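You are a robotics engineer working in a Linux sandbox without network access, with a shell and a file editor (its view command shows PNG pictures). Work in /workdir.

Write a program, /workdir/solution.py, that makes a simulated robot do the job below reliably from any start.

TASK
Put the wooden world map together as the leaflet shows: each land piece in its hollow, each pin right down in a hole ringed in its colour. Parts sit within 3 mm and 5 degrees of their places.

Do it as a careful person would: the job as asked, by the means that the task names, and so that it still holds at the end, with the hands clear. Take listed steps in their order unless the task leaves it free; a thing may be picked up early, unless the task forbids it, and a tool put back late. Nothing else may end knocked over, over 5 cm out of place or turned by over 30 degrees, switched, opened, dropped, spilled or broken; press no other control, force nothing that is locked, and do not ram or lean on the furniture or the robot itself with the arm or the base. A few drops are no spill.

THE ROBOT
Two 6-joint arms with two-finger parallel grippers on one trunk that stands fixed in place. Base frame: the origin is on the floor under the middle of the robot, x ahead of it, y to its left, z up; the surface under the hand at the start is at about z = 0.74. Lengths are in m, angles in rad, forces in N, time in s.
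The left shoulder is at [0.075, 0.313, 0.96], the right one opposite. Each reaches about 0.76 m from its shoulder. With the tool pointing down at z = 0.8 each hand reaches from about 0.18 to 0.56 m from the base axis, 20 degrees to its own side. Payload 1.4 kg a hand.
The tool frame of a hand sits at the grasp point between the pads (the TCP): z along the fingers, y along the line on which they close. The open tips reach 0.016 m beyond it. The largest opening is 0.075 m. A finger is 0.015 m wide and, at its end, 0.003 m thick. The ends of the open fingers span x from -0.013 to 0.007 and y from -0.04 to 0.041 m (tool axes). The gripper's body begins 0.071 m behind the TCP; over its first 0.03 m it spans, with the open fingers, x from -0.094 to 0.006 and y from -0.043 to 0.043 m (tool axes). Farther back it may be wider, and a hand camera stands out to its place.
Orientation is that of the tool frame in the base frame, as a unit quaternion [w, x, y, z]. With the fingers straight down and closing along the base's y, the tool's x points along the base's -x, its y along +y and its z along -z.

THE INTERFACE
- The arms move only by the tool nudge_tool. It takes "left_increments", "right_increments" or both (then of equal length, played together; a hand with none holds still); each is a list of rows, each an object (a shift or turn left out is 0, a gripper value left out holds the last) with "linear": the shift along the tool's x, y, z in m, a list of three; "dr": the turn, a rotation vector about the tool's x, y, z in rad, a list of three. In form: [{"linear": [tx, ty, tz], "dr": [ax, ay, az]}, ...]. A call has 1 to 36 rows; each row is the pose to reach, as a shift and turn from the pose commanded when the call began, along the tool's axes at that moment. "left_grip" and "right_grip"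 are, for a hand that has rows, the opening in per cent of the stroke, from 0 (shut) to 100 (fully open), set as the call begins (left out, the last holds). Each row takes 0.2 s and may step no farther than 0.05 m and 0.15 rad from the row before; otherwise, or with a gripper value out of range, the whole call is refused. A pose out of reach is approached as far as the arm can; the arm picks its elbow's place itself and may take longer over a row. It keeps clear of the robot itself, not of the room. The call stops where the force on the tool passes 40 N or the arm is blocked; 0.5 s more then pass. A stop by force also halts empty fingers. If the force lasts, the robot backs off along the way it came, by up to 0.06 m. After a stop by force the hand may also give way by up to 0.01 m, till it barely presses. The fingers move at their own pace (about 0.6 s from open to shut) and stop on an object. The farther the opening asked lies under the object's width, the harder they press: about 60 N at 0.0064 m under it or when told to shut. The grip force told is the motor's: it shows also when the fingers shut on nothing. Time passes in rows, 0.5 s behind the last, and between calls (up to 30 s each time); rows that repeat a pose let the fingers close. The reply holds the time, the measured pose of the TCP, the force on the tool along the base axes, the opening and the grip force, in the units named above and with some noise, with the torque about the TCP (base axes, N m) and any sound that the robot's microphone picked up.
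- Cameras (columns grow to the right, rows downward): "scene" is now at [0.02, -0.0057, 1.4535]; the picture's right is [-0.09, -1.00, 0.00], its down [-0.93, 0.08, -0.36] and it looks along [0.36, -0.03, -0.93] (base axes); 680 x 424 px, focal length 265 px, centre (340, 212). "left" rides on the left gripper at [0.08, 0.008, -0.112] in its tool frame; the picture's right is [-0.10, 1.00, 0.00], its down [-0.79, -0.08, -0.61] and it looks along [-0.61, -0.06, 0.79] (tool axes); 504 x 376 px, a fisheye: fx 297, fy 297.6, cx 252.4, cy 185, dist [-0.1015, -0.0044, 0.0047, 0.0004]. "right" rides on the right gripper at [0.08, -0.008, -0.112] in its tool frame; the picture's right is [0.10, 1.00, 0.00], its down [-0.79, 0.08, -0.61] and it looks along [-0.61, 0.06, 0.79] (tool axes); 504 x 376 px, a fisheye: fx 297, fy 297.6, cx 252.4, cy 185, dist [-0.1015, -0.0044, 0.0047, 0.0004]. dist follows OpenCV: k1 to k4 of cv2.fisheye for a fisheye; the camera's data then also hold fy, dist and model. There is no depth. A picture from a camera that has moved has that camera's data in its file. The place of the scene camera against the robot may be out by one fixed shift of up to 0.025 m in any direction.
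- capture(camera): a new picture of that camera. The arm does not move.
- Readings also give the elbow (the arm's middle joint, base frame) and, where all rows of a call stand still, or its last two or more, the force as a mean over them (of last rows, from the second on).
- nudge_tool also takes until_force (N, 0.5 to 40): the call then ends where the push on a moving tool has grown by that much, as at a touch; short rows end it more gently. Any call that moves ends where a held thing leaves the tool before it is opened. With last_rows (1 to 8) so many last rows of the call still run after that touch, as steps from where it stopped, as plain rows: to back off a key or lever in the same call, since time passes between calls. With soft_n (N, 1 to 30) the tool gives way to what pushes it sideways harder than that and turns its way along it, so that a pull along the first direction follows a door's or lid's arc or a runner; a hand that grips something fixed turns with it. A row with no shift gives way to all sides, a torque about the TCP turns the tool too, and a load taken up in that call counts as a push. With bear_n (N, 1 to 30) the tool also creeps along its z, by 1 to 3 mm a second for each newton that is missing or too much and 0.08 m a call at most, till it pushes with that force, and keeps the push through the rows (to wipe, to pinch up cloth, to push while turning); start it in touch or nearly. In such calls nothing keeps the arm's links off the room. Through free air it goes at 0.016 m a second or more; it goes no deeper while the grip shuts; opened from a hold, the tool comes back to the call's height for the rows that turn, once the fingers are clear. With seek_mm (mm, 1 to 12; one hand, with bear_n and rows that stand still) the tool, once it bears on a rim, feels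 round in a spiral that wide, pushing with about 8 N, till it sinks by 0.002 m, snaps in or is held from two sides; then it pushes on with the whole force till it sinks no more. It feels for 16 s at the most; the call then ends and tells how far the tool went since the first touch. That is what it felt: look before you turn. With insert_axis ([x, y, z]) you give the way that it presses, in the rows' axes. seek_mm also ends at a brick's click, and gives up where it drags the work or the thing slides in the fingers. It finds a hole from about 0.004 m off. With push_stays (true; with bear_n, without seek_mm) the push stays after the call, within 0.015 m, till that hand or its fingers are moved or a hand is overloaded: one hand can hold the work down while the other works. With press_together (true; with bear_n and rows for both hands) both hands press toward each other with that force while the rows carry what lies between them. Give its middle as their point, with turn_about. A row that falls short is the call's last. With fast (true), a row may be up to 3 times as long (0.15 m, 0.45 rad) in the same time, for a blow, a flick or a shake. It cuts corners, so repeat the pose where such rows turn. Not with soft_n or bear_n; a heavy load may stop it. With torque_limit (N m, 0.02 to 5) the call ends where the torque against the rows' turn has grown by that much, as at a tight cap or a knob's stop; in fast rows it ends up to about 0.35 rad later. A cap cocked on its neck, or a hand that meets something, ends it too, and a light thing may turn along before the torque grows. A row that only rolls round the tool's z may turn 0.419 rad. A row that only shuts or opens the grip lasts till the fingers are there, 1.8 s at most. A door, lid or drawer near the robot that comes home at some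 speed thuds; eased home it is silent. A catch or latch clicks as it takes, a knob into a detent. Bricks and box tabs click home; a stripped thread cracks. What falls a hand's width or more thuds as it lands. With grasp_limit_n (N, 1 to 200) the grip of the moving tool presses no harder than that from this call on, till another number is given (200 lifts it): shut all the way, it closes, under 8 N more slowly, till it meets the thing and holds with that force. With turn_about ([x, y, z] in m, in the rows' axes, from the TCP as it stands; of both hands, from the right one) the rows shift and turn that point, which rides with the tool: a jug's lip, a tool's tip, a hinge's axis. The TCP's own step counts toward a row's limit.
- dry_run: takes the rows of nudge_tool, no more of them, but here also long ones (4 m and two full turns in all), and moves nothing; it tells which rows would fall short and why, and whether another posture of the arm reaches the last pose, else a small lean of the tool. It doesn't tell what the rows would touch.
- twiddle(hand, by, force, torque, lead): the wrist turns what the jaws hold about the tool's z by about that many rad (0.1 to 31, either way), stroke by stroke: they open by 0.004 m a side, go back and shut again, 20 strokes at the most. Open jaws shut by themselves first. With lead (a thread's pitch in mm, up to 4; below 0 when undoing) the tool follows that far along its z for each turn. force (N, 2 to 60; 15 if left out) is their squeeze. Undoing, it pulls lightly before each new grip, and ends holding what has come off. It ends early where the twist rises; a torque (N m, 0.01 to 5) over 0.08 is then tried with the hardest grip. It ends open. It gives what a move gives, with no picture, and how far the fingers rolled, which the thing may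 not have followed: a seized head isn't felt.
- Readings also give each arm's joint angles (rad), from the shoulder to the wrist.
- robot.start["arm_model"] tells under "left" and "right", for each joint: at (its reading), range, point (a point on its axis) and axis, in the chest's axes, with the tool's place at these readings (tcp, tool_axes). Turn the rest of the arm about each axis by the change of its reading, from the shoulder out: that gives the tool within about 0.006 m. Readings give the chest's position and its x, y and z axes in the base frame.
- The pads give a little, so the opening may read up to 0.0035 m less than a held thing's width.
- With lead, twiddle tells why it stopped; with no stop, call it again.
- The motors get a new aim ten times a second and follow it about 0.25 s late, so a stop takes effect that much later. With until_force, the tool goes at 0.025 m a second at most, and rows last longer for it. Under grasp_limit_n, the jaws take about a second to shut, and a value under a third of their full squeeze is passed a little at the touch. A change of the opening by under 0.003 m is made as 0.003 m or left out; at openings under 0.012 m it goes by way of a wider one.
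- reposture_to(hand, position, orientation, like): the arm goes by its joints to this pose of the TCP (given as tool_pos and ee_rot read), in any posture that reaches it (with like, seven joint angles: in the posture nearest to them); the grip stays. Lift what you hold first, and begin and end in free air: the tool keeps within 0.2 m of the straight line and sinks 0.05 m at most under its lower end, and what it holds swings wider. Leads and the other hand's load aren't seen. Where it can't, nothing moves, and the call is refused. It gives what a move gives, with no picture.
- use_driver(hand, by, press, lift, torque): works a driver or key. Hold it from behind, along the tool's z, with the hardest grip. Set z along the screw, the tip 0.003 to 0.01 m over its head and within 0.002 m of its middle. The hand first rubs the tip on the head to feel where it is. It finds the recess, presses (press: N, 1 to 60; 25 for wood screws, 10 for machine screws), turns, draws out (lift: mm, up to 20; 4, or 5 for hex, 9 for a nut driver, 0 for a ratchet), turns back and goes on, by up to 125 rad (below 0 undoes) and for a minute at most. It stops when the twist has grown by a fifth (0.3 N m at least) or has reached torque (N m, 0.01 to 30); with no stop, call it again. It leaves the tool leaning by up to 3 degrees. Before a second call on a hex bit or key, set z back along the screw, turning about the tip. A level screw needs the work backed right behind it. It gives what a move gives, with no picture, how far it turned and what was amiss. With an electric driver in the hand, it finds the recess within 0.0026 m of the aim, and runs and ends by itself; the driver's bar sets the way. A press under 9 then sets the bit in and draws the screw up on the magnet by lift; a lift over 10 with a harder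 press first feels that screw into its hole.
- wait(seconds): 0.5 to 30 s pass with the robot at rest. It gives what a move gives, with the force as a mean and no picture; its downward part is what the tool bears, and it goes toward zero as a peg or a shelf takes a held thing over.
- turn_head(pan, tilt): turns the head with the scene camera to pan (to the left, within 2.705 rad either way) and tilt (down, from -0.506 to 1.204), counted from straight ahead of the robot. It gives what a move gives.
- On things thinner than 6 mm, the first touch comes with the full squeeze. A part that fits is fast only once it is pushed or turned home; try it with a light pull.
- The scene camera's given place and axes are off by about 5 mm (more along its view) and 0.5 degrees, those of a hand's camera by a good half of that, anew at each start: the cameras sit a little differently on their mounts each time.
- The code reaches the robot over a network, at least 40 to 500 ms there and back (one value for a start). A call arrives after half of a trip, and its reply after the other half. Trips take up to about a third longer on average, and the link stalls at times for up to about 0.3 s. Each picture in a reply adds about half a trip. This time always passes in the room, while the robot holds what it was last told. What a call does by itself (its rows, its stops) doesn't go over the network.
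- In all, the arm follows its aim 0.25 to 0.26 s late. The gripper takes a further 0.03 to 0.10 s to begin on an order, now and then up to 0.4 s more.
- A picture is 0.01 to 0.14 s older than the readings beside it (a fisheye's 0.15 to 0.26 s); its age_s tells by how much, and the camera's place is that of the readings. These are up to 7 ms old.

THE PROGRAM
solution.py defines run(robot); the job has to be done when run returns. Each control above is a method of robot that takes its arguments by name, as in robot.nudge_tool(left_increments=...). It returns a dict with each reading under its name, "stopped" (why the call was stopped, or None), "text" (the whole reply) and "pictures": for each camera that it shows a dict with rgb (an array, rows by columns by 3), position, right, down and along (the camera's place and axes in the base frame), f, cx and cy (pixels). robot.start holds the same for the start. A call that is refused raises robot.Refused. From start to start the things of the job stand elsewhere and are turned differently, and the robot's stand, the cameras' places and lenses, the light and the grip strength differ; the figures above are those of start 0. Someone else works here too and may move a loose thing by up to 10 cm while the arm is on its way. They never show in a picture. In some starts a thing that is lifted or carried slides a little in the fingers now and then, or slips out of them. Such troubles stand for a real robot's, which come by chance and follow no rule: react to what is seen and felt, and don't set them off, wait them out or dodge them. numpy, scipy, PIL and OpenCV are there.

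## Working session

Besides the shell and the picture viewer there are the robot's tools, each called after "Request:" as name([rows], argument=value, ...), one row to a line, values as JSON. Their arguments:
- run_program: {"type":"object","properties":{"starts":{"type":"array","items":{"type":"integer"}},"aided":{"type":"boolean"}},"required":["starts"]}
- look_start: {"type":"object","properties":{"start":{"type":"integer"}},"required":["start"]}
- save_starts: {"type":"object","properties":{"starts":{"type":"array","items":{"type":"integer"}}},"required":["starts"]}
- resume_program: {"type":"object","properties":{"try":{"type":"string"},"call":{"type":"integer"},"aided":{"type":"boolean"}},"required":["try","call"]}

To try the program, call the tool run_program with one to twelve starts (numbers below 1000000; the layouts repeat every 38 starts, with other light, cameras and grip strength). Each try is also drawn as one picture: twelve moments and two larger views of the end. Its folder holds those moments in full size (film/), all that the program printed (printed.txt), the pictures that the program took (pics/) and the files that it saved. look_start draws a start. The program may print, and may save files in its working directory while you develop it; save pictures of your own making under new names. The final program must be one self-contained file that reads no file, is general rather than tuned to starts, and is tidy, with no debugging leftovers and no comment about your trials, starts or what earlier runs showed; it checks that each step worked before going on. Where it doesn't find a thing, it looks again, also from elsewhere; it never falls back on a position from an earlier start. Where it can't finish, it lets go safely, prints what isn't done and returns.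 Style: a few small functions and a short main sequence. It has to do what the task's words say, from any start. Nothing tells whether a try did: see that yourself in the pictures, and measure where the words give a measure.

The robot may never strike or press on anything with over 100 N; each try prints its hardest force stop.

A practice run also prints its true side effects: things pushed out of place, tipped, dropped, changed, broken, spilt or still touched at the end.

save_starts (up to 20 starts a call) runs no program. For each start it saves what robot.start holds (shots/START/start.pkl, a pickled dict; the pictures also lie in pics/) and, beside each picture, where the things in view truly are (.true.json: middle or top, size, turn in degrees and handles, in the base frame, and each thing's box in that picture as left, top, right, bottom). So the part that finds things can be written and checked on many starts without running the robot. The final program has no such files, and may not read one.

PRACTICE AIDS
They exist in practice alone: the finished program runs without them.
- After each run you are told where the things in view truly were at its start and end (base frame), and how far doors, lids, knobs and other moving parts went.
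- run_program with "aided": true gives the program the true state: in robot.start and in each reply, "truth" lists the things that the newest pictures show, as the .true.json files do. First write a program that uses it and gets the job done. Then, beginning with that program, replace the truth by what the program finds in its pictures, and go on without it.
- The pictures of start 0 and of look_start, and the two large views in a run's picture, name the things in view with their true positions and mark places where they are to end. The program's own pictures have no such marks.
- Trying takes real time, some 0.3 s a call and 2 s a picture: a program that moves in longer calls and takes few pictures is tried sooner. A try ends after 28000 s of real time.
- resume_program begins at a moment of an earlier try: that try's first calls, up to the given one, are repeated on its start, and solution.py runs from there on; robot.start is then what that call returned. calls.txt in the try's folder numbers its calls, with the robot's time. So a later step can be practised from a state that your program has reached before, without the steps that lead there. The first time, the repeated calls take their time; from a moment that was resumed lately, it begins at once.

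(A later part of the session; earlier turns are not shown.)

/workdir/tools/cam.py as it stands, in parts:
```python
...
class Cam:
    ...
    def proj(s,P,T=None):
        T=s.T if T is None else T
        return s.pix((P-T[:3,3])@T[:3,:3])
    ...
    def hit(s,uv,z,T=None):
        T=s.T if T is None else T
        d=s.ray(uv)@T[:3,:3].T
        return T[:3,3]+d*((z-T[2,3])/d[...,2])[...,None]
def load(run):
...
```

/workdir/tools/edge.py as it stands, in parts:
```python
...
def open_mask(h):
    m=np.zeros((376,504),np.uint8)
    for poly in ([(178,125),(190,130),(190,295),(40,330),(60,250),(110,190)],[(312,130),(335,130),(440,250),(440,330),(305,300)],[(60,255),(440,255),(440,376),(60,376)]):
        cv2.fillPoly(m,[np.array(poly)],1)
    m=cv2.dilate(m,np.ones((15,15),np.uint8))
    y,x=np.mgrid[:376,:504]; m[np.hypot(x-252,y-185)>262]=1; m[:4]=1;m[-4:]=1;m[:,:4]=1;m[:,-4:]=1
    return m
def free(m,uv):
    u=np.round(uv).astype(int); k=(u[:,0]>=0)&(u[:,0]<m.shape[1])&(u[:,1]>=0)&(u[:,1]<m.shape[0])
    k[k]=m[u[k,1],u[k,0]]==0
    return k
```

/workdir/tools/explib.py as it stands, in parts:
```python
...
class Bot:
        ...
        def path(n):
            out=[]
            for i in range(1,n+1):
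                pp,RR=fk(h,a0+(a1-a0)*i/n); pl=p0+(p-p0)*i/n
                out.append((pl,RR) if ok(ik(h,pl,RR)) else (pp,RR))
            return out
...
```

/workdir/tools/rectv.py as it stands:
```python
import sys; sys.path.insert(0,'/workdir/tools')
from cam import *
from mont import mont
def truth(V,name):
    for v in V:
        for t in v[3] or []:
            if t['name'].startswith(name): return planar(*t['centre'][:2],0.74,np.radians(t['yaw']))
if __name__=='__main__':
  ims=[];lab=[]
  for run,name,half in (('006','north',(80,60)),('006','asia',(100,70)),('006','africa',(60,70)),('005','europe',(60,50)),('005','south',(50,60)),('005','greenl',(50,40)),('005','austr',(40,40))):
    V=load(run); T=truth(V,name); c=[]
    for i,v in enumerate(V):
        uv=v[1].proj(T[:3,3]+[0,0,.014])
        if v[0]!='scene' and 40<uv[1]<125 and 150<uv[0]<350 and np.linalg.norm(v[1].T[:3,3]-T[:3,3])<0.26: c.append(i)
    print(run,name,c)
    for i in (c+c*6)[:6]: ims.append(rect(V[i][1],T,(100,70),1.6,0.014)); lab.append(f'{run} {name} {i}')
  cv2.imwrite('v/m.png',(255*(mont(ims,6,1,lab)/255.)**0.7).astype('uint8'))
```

View /workdir/v/m.png

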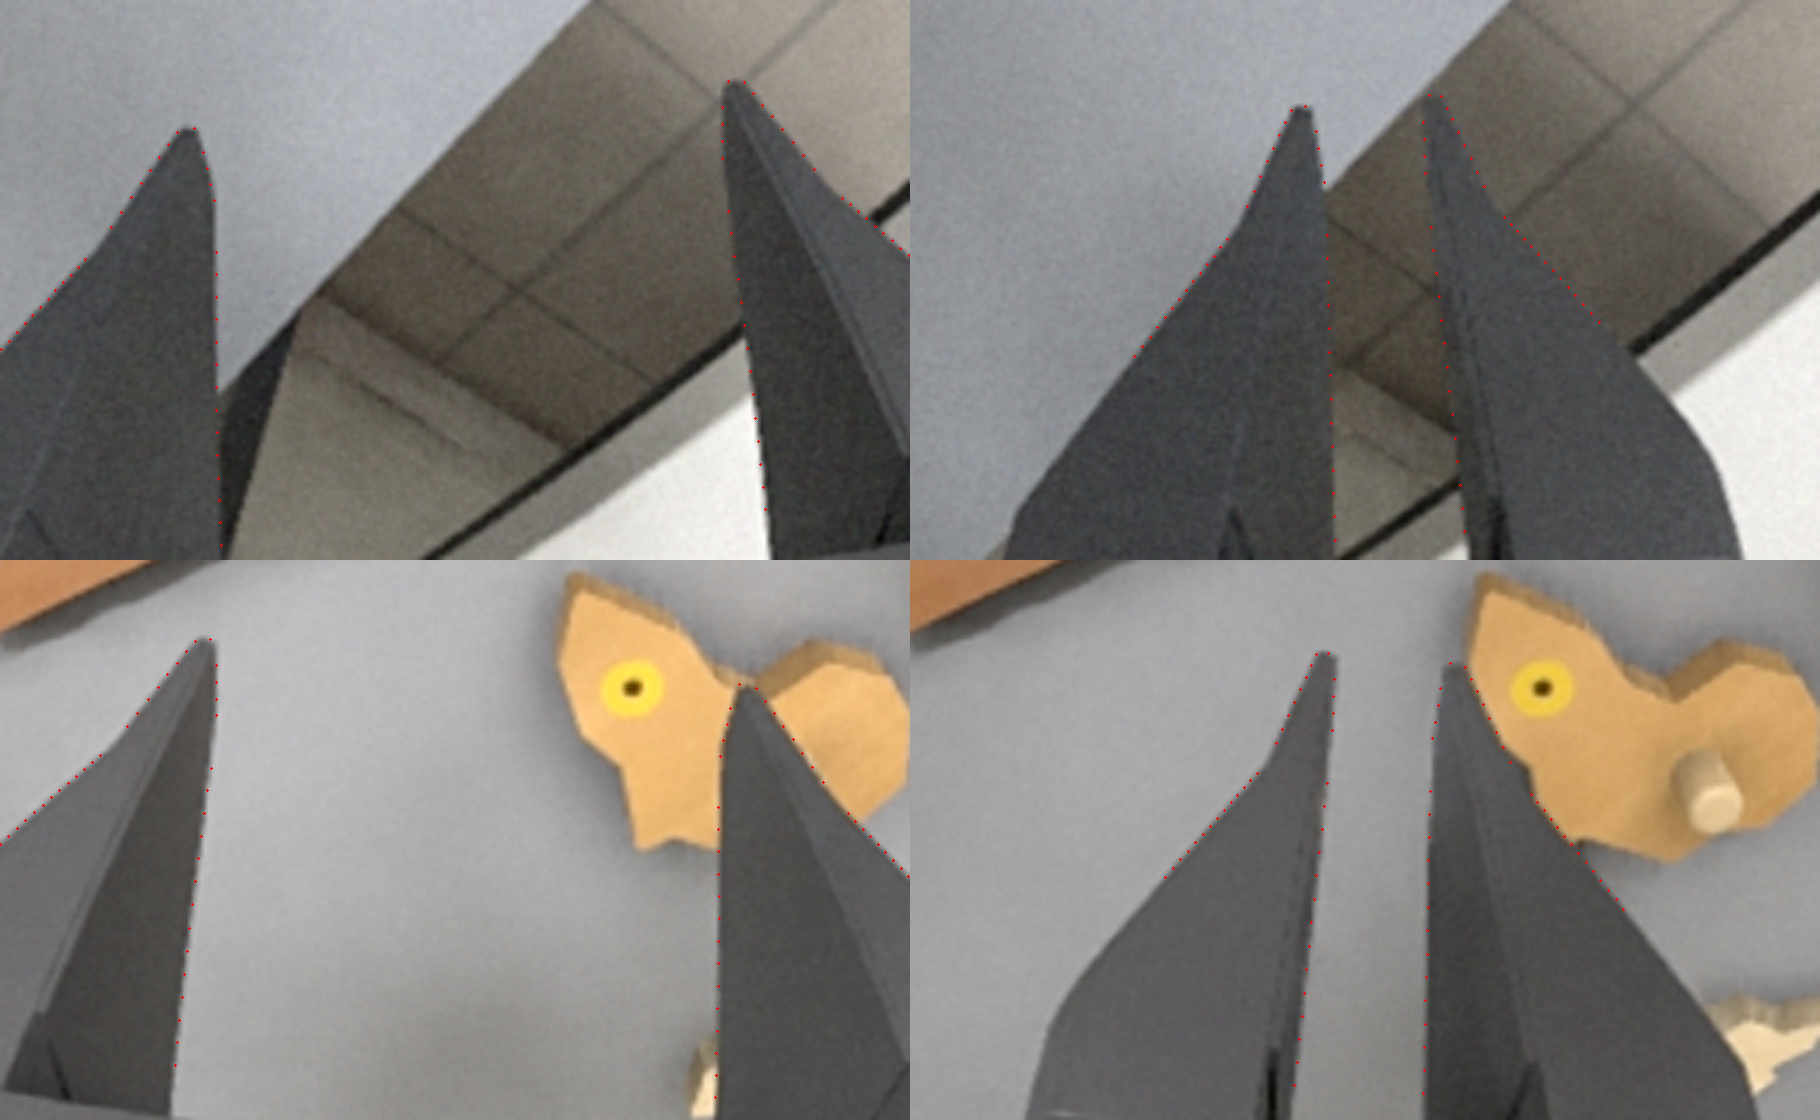

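```bash
cd /workdir && cat tools/ba_board.py tools/ba_piece.py; cat shots/24/pics/000_scene.true.json | head -c 5000
```

```text
import sys; sys.path.insert(0,'/workdir/tools')
from rectv import *
from edge import *
from init_model import M
import pickle, scipy.sparse as sp
np.set_printoptions(precision=4,suppress=True,linewidth=200)
AT={'north':(-137,38),'greenl':(-59,81),'south':(-73,-51),'africa':(14,-19),'europe':(24,58),'asia':(119,40),'austr':(150,-55)}
H={n:offset(M[n]['poly'],0.001)+np.array(AT[n])/1000 for n in AT}
H['rim']=np.array([[-.225,-.12],[.225,-.12],[.225,.12],[-.225,.12]])
TOP=0.019
def samples(H,depth,T):
    eye=inv(T)[:3,3]; out=[]; base=0
    for n,poly in H.items():
        p,N,I,S=along(poly,0.002 if n!='rim' else 0.004)
        facing=((eye[:2]-p)*N).sum(1)
        if n=='rim':
            z=np.full(len(p),TOP); k=(facing<-0.01)|(facing>0.04); kind=np.full(len(p),2)
        else:
            z=np.where(facing<0,TOP-depth,TOP); kind=(facing<0)*1
            f=(depth/(eye[2]-TOP+depth)); q=p+(eye[:2]-p)*np.where(facing<0,f,-f)[:,None]
            k=inside(poly,q-N*0.001)&inside(poly,(p+q)/2-N*0.0005)&inside(poly,q-N*0.003)
            # far rims
            wide=(facing<0)&(-facing*f/np.linalg.norm(eye-np.c_[p,z],axis=1)**2*eye[2]*297>3.5)
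            out.append((np.c_[p,z*0+TOP][wide],N[wide],base+I[wide],base+((I+1)%len(poly))[wide],S[wide],kind[wide]*0+3))
        out.append((np.c_[p,z][k],N[k],base+I[k],base+((I+1)%len(poly))[k],S[k],kind[k])); base+=len(poly)
    return [np.concatenate(x) for x in zip(*out)]
WANT=np.array([[-1,0,0.85],[-1,0,0.75],[1,0,-.75],[.2,.5,.9]])
def measure(v,T,H,depth,L):
    P,N,I0,I1,S,kind=samples(H,depth,T)
    uv,n,G=jac(v['cam'],T,P,N); k=free(v['mask'],uv)&(np.linalg.norm(app(T,P),axis=1)<(0.36 if v['h']!='scene' else 2))
    if L>3: k&=kind!=3
    P,N,I0,I1,S,kind,uv,n,G=[x[k] for x in (P,N,I0,I1,S,kind,uv,n,G)]
    d,st=search(v['F'],uv,n,L,WANT[kind])
    return dict(P=P,N=N,I0=I0,I1=I1,S=S,kind=kind,uv=uv,n=n,G=G,d=d,st=st,A=np.c_[G,np.cross(P,G)])
def weights(m,c): return (m['st']>0.03)*np.clip(1-(m['d']/c)**2,0,1)**2
def fit(v,T,H,depth,Ls=(16,12,8,6,4,3,2,2)):
    for L in Ls:
        m=measure(v,T,H,depth,L); w=weights(m,L+1.); x=np.zeros(6)
        for it in range(4):
            A=m['A']; x=np.linalg.solve(A.T@(A*w[:,None])+np.diag([1e4]*3+[3e2]*3),A.T@(w*m['d'])); r=m['d']-A@x
            w=(m['st']>0.03)/(1+(r/(L/6+.3))**2)
        T=T@exp6(x)
    return T,m
def coarse(v,T,H):
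    im=rect(v['cam'],np.eye(4),(270,170),0.5,TOP,inv(T)).astype(np.float32)
    f=(im[...,2]-im[...,0])/(im.sum(2)+20); 
    X,Y=np.meshgrid(np.arange(-270,270,2)/1000,np.arange(170,-170,-2)/1000)
    ok=free(v['mask'],v['cam'].pix(app(T,np.stack([X,Y,X*0+TOP],-1).reshape(-1,3)))).reshape(X.shape)
    f=np.where(ok,f-np.median(f[ok&(abs(X)<.2)&(abs(Y)<.1)])-0.1,0).astype(np.float32)
    t=np.zeros((120,226),np.float32)-1
    for n in AT: cv2.fillPoly(t,[np.round(H[n]*[500,-500]+[113,60]).astype(np.int32)],1)
    r=cv2.matchTemplate(f,t,cv2.TM_CCORR); j,i=np.unravel_index(r.argmax(),r.shape)
    return T@planar((i+113)*0.002-0.27,0.17-(j+60)*0.002,0,0)
def views(run,H,depth):
    out=[]; V=load(run); B=truth(V,'map board')
    for i,(h,cam,rd,_,cmd) in enumerate(V):
        if h=='scene' or i<3: continue
        T=inv(cam.T)@B; v=dict(run=run,i=i,h=h,cam=cam,F=feat(cam.rgb),mask=open_mask(h),rd=rd,B=B,cmd=cmd)
        P,*_=samples({n:H[n] for n in AT},depth,T); X=app(T,P)
        if (free(v['mask'],cam.pix(X))&(np.linalg.norm(X,axis=1)<0.33)).sum()<180: continue
        v['T'],m=fit(v,coarse(v,T,H),H,depth)
        v['q']=((abs(m['d'])<1.2)&(m['st']>0.03)).mean()

        if v['q']>0.6: out.append(v)
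    return out
if __name__=='__main__':
    depth=0.004
    Vs=views('006',H,depth)+views('005',H,depth)
    for it in range(12):
        nv=sum(len(p) for p in H.values()); n=6*len(Vs)+2*nv+1+4
        HH=np.zeros((n,n)); g=np.zeros(n); R=[]
        for j,v in enumerate(Vs):
            m=measure(v,v['T'],H,depth,3 if it<5 else 2); w=weights(m,3. if it<5 else 1.8); A=np.zeros((len(w),n)); r=np.arange(len(w)); o=6*len(Vs)
            A[:,6*j:6*j+6]=m['A']
            for c in (0,1):
                A[r,o+2*m['I0']+c]+=m['G'][:,c]*(1-m['S']); A[r,o+2*m['I1']+c]+=m['G'][:,c]*m['S']
            A[:,-5]=-m['G'][:,2]*(m['kind']==1)
            A[r,n-4+m['kind']]=1
            A=sp.csr_matrix(A); HH+=(A.T@A.multiply(w[:,None])).toarray(); g+=A.T@(w*m['d']); R.append(np.c_[m['d'],m['kind'],m['st']])
        reg=np.r_[np.ones(o),np.full(2*nv-8,3e6),np.full(8,1e14),1e3,np.full(4,1)]
        x=np.linalg.solve(HH+np.diag(reg),g)
        for j,v in enumerate(Vs): v['T']=v['T']@exp6(x[6*j:6*j+6])
        dv=x[o:-5].reshape(-1,2); b=0
        for k in H: H[k]=H[k]+dv[b:b+len(H[k])]; b+=len(H[k])
        depth+=x[-5]; R=np.concatenate(R)
        print(it,depth,x[-4:],[(round(np.median(R[R[:,1]==k,0]),2),round(np.median(abs(R[R[:,1]==k,0])),2),round(np.median(R[R[:,1]==k,2]),2)) for k in range(4)],abs(dv).max())
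    pickle.dump((H,depth,[{k:v[k] for k in ('run','i','h','T','rd','B','cam','cmd')} for v in Vs]),open('/workdir/tools/board.pkl','wb'))
    for k in AT: print(k,(H[k].max(0)-H[k].min(0)-M[k]['size'])*1000,(H[k].max(0)+H[k].min(0))*500)
    acc=0;cnt=0; s=4
    X,Y=np.meshgrid(np.arange(-230,230,1/s)/1000,np.arange(125,-125,-1/s)/1000); P=np.stack([X,Y,X*0+TOP],-1)
    for v in Vs:
        Xc=app(v['T'],P); uv=v['cam'].pix(Xc).astype(np.float32); w=free(v['mask'],uv.reshape(-1,2)).reshape(X.shape)*(Xc[...,2]>0)*(inv(v['T'])[2,3]/np.linalg.norm(Xc,axis=-1))**16/np.linalg.norm(Xc,axis=-1)**4
        acc=acc+cv2.remap(v['cam'].rgb,uv[...,0],uv[...,1],cv2.INTER_CUBIC)*w[...,None]; cnt=cnt+w[...,None]
    im=(255*(acc/(cnt+1e-9)/255)**0.7).astype(np.uint8)[...,::-1].copy()
    cv2.imwrite('/workdir/v/board_mosaic.png',im)
    for p in H.values(): cv2.polylines(im,[np.round((p*[1000,-1000]+[230,125])*s*16).astype(np.int32)],True,(0,0,255),1,cv2.LINE_AA,4)
    cv2.imwrite('/workdir/v/m.png',im)
import sys; sys.path.insert(0,'/workdir/tools')
from rectv import *
from edge import *
from init_model import M
import pickle, scipy.sparse as sp
np.set_printoptions(precision=4,suppress=True,linewidth=200)
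TOP=0.014
def samples(m,T):
    eye=inv(T)[:3,3]; poly=m['poly']; out=[]
    p,N,I,S=along(poly,0.001,0.001); I1=(I+1)%len(poly)
    facing=((eye[:2]-p)*N).sum(1); f=TOP/eye[2]
    q=p+(eye[:2]-p)*np.where(facing>0,f,-f)[:,None]
    wide=facing*f/((eye[:2]-p)**2+eye[2]**2/2).sum(1)*eye[2]*297
    clear=~(inside(poly,q+N*0.002)|inside(poly,(p+q)/2+N*0.001))
    for k,z,kind in (((facing<0)&clear,TOP,0),((wide>3)&clear,0,1),(wide>3,TOP,2)):
        out.append((np.c_[p,np.full(len(p),z)][k],N[k],I[k],I1[k],S[k],np.full(k.sum(),kind)))
    a=np.arange(32)*np.pi/16; c=np.c_[np.cos(a),np.sin(a)]
    for j,h in enumerate(m['holes']):
        i=np.full(32,len(poly)+j); out.append((np.c_[h+m['ring']*c,np.full(32,TOP)],c,i,i,np.zeros(32),np.full(32,3+j)))
    r=[np.concatenate(x) for x in zip(*out)]
    if m['knob'] is not None:
        P=r[0]; k=np.ones(len(P),bool)
        for z in (0.014,0.023,0.032):
            q=P+(eye-P)*((z-P[:,2])/(eye[2]-P[:,2]))[:,None]; k&=np.linalg.norm(q[:,:2]-m['knob'],axis=1)>0.0095
        i=np.full(32,len(poly)+len(m['holes'])); kk=(c@(eye[:2]-m['knob']))<0
        r=[np.concatenate([x[k],y[kk]]) for x,y in zip(r,(np.c_[m['knob']+m['kr']*c,np.full(32,0.032)],c,i,i,np.zeros(32),np.full(32,5)))]
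    return r
RING={'r':[-.3,1,.6],'b':[1,.3,-1],'g':[1,-.5,.3],'y':[-.2,-.8,1]}
COL={'north':'rb','asia':'yg','africa':'y','south':'g','europe':'r','greenl':'','austr':'b'}
def measure(v,T,n,L):
    P,N,I0,I1,S,kind=samples(M[n],T)
    uv,nn,G=jac(v['cam'],T,P,N); k=free(v['mask'],uv)
    if L>3: k&=kind!=2
    P,N,I0,I1,S,kind,uv,nn,G=[x[k] for x in (P,N,I0,I1,S,kind,uv,nn,G)]
    W=[[-1,0,.9],[-1,0,.9],[-.3,-.3,-.3]]+[RING[c] for c in (COL[n]+'rr')[:2]]+[[0,-.4,-.8]]
    if n=='greenl': W[0]=[-1,-.2,.5]; W[1]=[-1,-.2,.5]
    d,st=search(v['F'],uv,nn,L,np.array(W)[kind])
    return dict(P=P,N=N,I0=I0,I1=I1,S=S,kind=kind,uv=uv,n=nn,G=G,d=d,st=st,A=np.c_[G,np.cross(P,G)])
def weights(m,c): return (m['st']>0.025)*np.clip(1-(m['d']/c)**2,0,1)**2*np.where(m['kind']==0,1,0.5)
def fit(v,T,n,Ls=(10,8,6,4,3,2,2)):
    for L in Ls:
        m=measure(v,T,n,L); w=weights(m,L+1.); x=np.zeros(6)
        for it in range(4):
            A=m['A']; x=np.linalg.solve(A.T@(A*w[:,None])+np.diag([1e4]*3+[3e3]*2+[1e2]),A.T@(w*m['d'])); r=m['d']-A@x
            w=(m['st']>0.025)/(1+(r/(L/6+.3))**2)
        T=T@exp6(x)
    return T,m
def coarse(v,T,n):
    im=rect(v['cam'],np.eye(4),(130,100),1,TOP,inv(T)).astype(np.float32)
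    f=(im[...,2]-0.8*im[...,0])
    X,Y=np.meshgrid(np.arange(-130,130)/1000,np.arange(100,-100,-1)/1000)
    ok=free(v['mask'],v['cam'].pix(app(T,np.stack([X,Y,X*0+TOP],-1).reshape(-1,3)))).reshape(X.shape)
    f=np.where(ok,np.clip(f-np.median(f[ok])-10,-10,15),0).astype(np.float32)
    t=np.zeros((130,200),np.float32)
    cv2.fillPoly(t,[np.round(M[n]['poly']*[1000,-1000]+[100,65]).astype(np.int32)],1)
    t=2*t-cv2.dilate(t,np.ones((13,13)))
    r=cv2.matchTemplate(f,t,cv2.TM_CCORR); j,i=np.unravel_index(r.argmax(),r.shape)
    return T@planar((i+100)*0.001-0.13,0.1-(j+65)*0.001,0,0)
def views(run,n):
    out=[]; V=load(run); B=truth(V,n)
    for i,(h,cam,rd,_,cmd) in enumerate(V):
        if h=='scene' or i<3: continue
        T=inv(cam.T)@B; v=dict(run=run,i=i,h=h,cam=cam,F=feat(cam.rgb),mask=open_mask(h),rd=rd,B=B,cmd=cmd)
        X=app(T,np.c_[M[n]['poly'],np.full(len(M[n]['poly']),TOP)])
        if (free(v['mask'],cam.pix(X))&(np.linalg.norm(X,axis=1)<0.29)).mean()<0.7: continue
        v['T'],m=fit(v,coarse(v,T,n),n)
        v['q']=((abs(m['d'])<1.2)&(m['st']>0.025))[m['kind']!=2].mean()
        if v['q']>0.7: out.append(v)
    return out
if __name__=='__main__':
  H,depth,_=pickle.load(open('/workdir/tools/board.pkl','rb')); ims=[]; AV={}
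  for name,mm in M.items():
    mm['ring']=0.0075; mm['kr']=0.007
    Vs=views('006',name)+views('005',name); AV[name]=[{k:v[k] for k in ('run','i','h','T','rd','B','cam','cmd')} for v in Vs]
    for it in range(10):
        pts=np.array(list(mm['poly'])+mm['holes']+([mm['knob']] if mm['knob'] is not None else [])); nv=len(pts); o=6*len(Vs); n=o+2*nv+2
        HH=np.zeros((n,n)); g=np.zeros(n); R=[]
        for j,v in enumerate(Vs):
            m=measure(v,v['T'],name,3 if it<5 else 2); w=weights(m,3. if it<5 else 1.8); A=np.zeros((len(w),n)); r=np.arange(len(w))
            A[:,6*j:6*j+6]=m['A']
            for c in (0,1):
                A[r,o+2*m['I0']+c]+=m['G'][:,c]*(1-m['S']); A[r,o+2*m['I1']+c]+=m['G'][:,c]*m['S']
            gn=(m['G'][:,:2]*m['N']).sum(1); A[:,-2]=gn*((m['kind']==3)|(m['kind']==4)); A[:,-1]=gn*(m['kind']==5)
            HH+=A.T@(A*w[:,None]); g+=A.T@(w*m['d']); R.append(np.c_[m['d'],m['kind'],m['st']])
        for c in (0,1):
            p=mm['poly'][:,c]; a=np.zeros(n); a[o+2*p.argmax()+c]=1; a[o+2*p.argmin()+c]=-1
            HH+=np.outer(a,a)*1e8; g+=a*1e8*(mm['size'][c]-np.ptp(p))
        x=np.linalg.solve(HH+np.diag(np.r_[np.ones(o),np.full(2*nv+2,1e6)]),g)
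        for j,v in enumerate(Vs): v['T']=v['T']@exp6(x[6*j:6*j+6])
        pts=pts+x[o:-2].reshape(-1,2); k=len(mm['poly']); mm['poly']=pts[:k]; mm['holes']=list(pts[k:k+len(mm['holes'])])
        if mm['knob'] is not None: mm['knob']=pts[-1]
        mm['ring']+=x[-2]; mm['kr']+=x[-1]; R=np.concatenate(R)
    # align to the hollow: similarity + clearance
    from scipy.optimize import least_squares
    p,N,I,S=along(mm['poly'],0.001,0.002); h=(H[name]*1e6).astype(np.float32)
    def res(x):
        q=(p*(1+x[4]))@planar(0,0,0,x[2])[:2,:2].T+x[:2]
        return np.array([cv2.pointPolygonTest(h,tuple(a*1e6),True)/1000 for a in q])-x[3]*1000
    r=least_squares(res,[*(H[name].max(0)+H[name].min(0))/2,0,0.001,0],loss='soft_l1',f_scale=0.15,diff_step=None,x_scale=0.001,jac=lambda x:np.array([(res(x+1e-4*e)-res(x-1e-4*e))/2e-4 for e in np.eye(5)]).T)
    mm['place']=r.x
    print(name,len(Vs),'size',np.ptp(mm['poly'],axis=0)*1000,'ring',mm['ring'],mm['kr'],[(k,float(round(np.median(R[R[:,1]==k,0]),2)),float(round(np.median(abs(R[R[:,1]==k,0])),2))) for k in range(6) if (R[:,1]==k).any()]); print('    place',r.x*[1000,1000,57.3,1000,100],'rms',r.fun.std())
    acc=0;cnt=0; s=4
    X,Y=np.meshgrid(np.arange(-95,95,1/s)/1000,np.arange(60,-60,-1/s)/1000); P=np.stack([X,Y,X*0+TOP],-1)
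    for v in Vs:
        Xc=app(v['T'],P); uv=v['cam'].pix(Xc).astype(np.float32); w=free(v['mask'],uv.reshape(-1,2)).reshape(X.shape)*(Xc[...,2]>0)*(inv(v['T'])[2,3]/np.linalg.norm(Xc,axis=-1))**16/np.linalg.norm(Xc,axis=-1)**4
        acc=acc+cv2.remap(v['cam'].rgb,uv[...,0],uv[...,1],cv2.INTER_CUBIC)*w[...,None]; cnt=cnt+w[...,None]
    im=(255*(acc/(cnt+1e-9)/255)**0.7).astype(np.uint8)[...,::-1].copy()
    hh=(H[name]-r.x[:2])@planar(0,0,0,r.x[2])[:2,:2]/(1+r.x[4])
    for p,c in ((mm['poly'],(0,0,255)),(hh,(255,0,0))): cv2.polylines(im,[np.round((p*[1000,-1000]+[95,60])*s*16).astype(np.int32)],True,c,1,cv2.LINE_AA,4)
    ims.append(im if name in('north','asia') else im[:,190:570])
  cv2.imwrite('/workdir/v/m.png',np.vstack([np.hstack(ims[:2]+ims[2:3]),np.hstack(ims[3:]+[ims[-1]*0])]))
  pickle.dump((M,AV),open('/workdir/tools/pieces.pkl','wb'))
{"time_s": 0.0, "things": [{"name": "map board", "centre": [0.428, 0.043, 0.749], "size": [0.45, 0.24, 0.019], "yaw": -85.0, "tilt": 0, "foot_top_z": [0.74, 0.759], "box": [207, 187, 374, 299]}, {"name": "north america piece", "centre": [0.298, 0.351, 0.756], "size": [0.131, 0.09, 0.032], "yaw": -70.0, "tilt": 0, "foot_top_z": [0.74, 0.772], "box": [144, 283, 200, 314]}, {"name": "south america piece", "centre": [0.557, 0.54, 0.747], "size": [0.055, 0.096, 0.014], "yaw": -115.0, "tilt": 0, "foot_top_z": [0.74, 0.754], "box": [101, 217, 132, 246]}, {"name": "greenland piece", "centre": [0.445, 0.32, 0.747], "size": [0.06, 0.033, 0.014], "yaw": -152.0, "tilt": 0, "foot_top_z": [0.74, 0.754], "box": [186, 241, 202, 259]}, {"name": "africa piece", "centre": [0.553, -0.269, 0.756], "size": [0.081, 0.105, 0.032], "yaw": -78.0, "tilt": 0, "foot_top_z": [0.74, 0.772], "box": [362, 184, 388, 199]}, {"name": "europe piece", "centre":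 [0.529, -0.376, 0.747], "size": [0.082, 0.05, 0.014], "yaw": -179.0, "tilt": 0, "foot_top_z": [0.74, 0.754]}, {"name": "asia piece", "centre": [0.369, -0.366, 0.756], "size": [0.172, 0.105, 0.032], "yaw": -97.0, "tilt": 0, "foot_top_z": [0.74, 0.772], "box": [397, 213, 438, 245]}, {"name": "australia piece", "centre": [0.635, -0.059, 0.747], "size": [0.05, 0.042, 0.014], "yaw": -30.0, "tilt": 0, "foot_top_z": [0.74, 0.754]}, {"name": "blue map pin", "centre": [0.443, 0.377, 0.746], "size": [0.012, 0.012, 0.03], "yaw": 174.0, "tilt": 90, "foot_top_z": [0.74, 0.752], "box": [165, 254, 176, 258]}, {"name": "green map pin", "centre": [0.561, 0.354, 0.761], "size": [0.012, 0.012, 0.03], "yaw": -88.0, "tilt": 0, "foot_top_z": [0.746, 0.776]}, {"name": "red map pin", "centre": [0.562, 0.318, 0.761], "size": [0.012, 0.012, 0.03], "yaw": -88.0, "tilt": 0, "foot_top_z": [0.746, 0.776]}, {"name": "yellow map pin", "centre": [0.564, 0.282, 0.761], "size": [0.012, 0.012, 0.03], "yaw": -88.0, "tilt": 0, "foot_top_z": [0.746, 0.776]}, {"name": "blue map pin", "centre": [0.596, 0.391, 0.761], "size": [0.012, 0.012, 0.03], "yaw": -88.0, "tilt": 0, "foot_top_z": [0.746, 0.776]}, {"name": "green map pin", "centre": [0.597, 0.355, 0.761], "size": [0.012, 0.012, 0.03], "yaw": -88.0, "tilt": 0, "foot_top_z": [0.746, 0.776]}, {"name": "red map pin", "centre": [0.598, 0.319, 0.761], "size": [0.012, 0.012, 0.03], "yaw": -88.0, "tilt": 0, "foot_top_z": [0.746, 0.776]}]}
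```

View /workdir/shots/24/pics/000_scene.png

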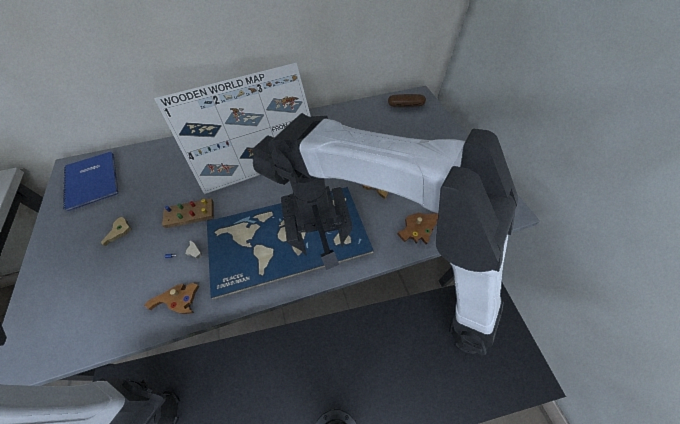

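```bash
cd /workdir && cat > /tmp/a.py <<'E'
import sys; sys.path.insert(0,'/workdir/tools')
from explib import *
from edge import *
from cam import *
import json,glob
st=pickle.load(open('shots/24/start.pkl','rb')); c=Cam(st['pictures']['scene'])
for z in (0.87,0.893,0.9): print(z,c.hit(np.array([[505,287],[566,396],[100,371],[300,330]]),z))
V=load('008')
for i in (15,17,18): 
    cv2.imwrite(f'/tmp/{i}.png',cv2.resize((255*(V[i][1].rgb[...,::-1]/255.)**0.6).astype('uint8'),None,fx=2,fy=2))
cv2.imwrite('v/m.png',np.hstack([cv2.imread(f'/tmp/{i}.png') for i in (17,18)]))
C={}
for s in range(38):
    st=pickle.load(open(f'shots/{s}/start.pkl','rb'))
    for h in ('scene','left','right'):
        cam=Cam(st['pictures'][h]); th=json.load(open(f'shots/{s}/pics/000_{h}.true.json'))['things']
        X,Y=np.meshgrid(np.arange(.25,.65,.01),np.arange(-.6,.6,.01)); uv=cam.proj(np.stack([X,Y,X*0+.74],-1).reshape(-1,3))
        m=open_mask(h) if h!='scene' else np.zeros(cam.rgb.shape[:2],'uint8'); uv=np.round(uv[free(m,uv)]).astype(int)
        px=cam.rgb[uv[:,1],uv[:,0]].astype(float); px=px[(np.ptp(px,axis=1)<0.3*px.mean(1))]; tab=np.median(px,0)
        C.setdefault((h,'table'),[]).append(tab)
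        for t in th:
            if 'box' not in t or 'piece' not in t['name']: continue
            l,tp,r,b=t['box']; p=cam.rgb[tp:b,l:r].reshape(-1,3)/tab
            k=(p[:,0]-p[:,2]>0.15*p.mean(1)) if 'greenl' not in t['name'] else p.min(1)>1.15
            if k.sum()>30: C.setdefault((h!='scene',t['name']),[]).append(np.median(p[k],0))
for k,v in C.items():
    v=np.array(v); l=np.c_[np.log(v[:,0]/v[:,1]),np.log(v[:,2]/v[:,1]),v[:,1]]
    print(k,len(v),l.mean(0).round(2),l.std(0).round(2),l.min(0).round(2),l.max(0).round(2))
E
python /tmp/a.py
```

```text
0.87 [[ 0.1398 -0.4182  0.87  ]
 [-0.0665 -0.4191  0.87  ]
 [ 0.1596  0.4238  0.87  ]
 [ 0.1497  0.041   0.87  ]]
0.893 [[ 0.1359 -0.4028  0.893 ]
 [-0.0625 -0.4037  0.893 ]
 [ 0.1549  0.4068  0.893 ]
 [ 0.1454  0.0387  0.893 ]]
0.9 [[ 0.1347 -0.3982  0.9   ]
 [-0.0613 -0.399   0.9   ]
 [ 0.1535  0.4016  0.9   ]
 [ 0.1441  0.038   0.9   ]]
('scene', 'table') 38 [ 0.01  0.02 91.82] [ 0.03  0.03 10.5 ] [-0.09 -0.05 72.  ] [  0.09   0.1  114.  ]
(False, 'north america piece') 38 [ 0.35 -0.48  0.77] [0.02 0.04 0.21] [ 0.31 -0.55  0.37] [ 0.4  -0.38  1.02]
(False, 'south america piece') 38 [ 0.14 -0.33  1.48] [0.01 0.02 0.17] [ 0.09 -0.37  0.67] [ 0.16 -0.27  1.71]
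(False, 'greenland piece') 38 [ 0.06 -0.13  1.73] [0.01 0.01 0.08] [ 0.05 -0.16  1.57] [ 0.08 -0.11  1.87]
(False, 'africa piece') 37 [ 0.28 -0.51  0.96] [0.03 0.05 0.06] [ 0.13 -0.56  0.74] [ 0.31 -0.26  1.05]
(False, 'asia piece') 35 [ 0.39 -0.47  0.67] [0.03 0.06 0.1 ] [ 0.29 -0.53  0.41] [ 0.44 -0.23  0.79]
('left', 'table') 38 [ 0.    0.02 93.57] [ 0.03  0.04 10.48] [-0.11 -0.08 64.  ] [  0.07   0.14 113.  ]
(True, 'north america piece') 62 [ 0.34 -0.43  0.69] [0.04 0.09 0.21] [ 0.13 -0.57  0.32] [ 0.41 -0.17  1.11]
(True, 'south america piece') 67 [ 0.13 -0.3   1.27] [0.04 0.05 0.23] [ 0.08 -0.41  0.38] [ 0.33 -0.19  1.65]
(True, 'greenland piece') 66 [ 0.06 -0.13  1.62] [0.01 0.01 0.08] [ 0.04 -0.16  1.4 ] [ 0.08 -0.09  1.82]
('right', 'table') 38 [ 0.01  0.02 99.89] [ 0.04  0.03 12.59] [-0.12 -0.06 71.  ] [  0.08   0.08 135.  ]
(True, 'africa piece') 40 [ 0.27 -0.51  0.94] [0.04 0.06 0.11] [ 0.1  -0.6   0.37] [ 0.31 -0.2   1.06]
(True, 'europe piece') 30 [ 0.12 -0.22  1.11] [0.03 0.05 0.27] [ 0.05 -0.3   0.2 ] [ 0.15 -0.1   1.43]
(True, 'asia piece') 18 [ 0.35 -0.42  0.64] [0.11 0.13 0.17] [ 0.11 -0.52  0.15] [ 0.44 -0.14  0.76]
(True, 'australia piece') 47 [ 0.25 -0.34  0.76] [0.03 0.09 0.07] [ 0.18 -0.47  0.5 ] [ 0.31 -0.16  0.92]
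(False, 'australia piece') 31 [ 0.3  -0.38  0.83] [0.03 0.04 0.04] [ 0.24 -0.47  0.72] [ 0.37 -0.31  0.94]
(False, 'europe piece') 20 [ 0.13 -0.26  1.25] [0.01 0.04 0.14] [ 0.1  -0.3   0.96] [ 0.16 -0.17  1.51]
```

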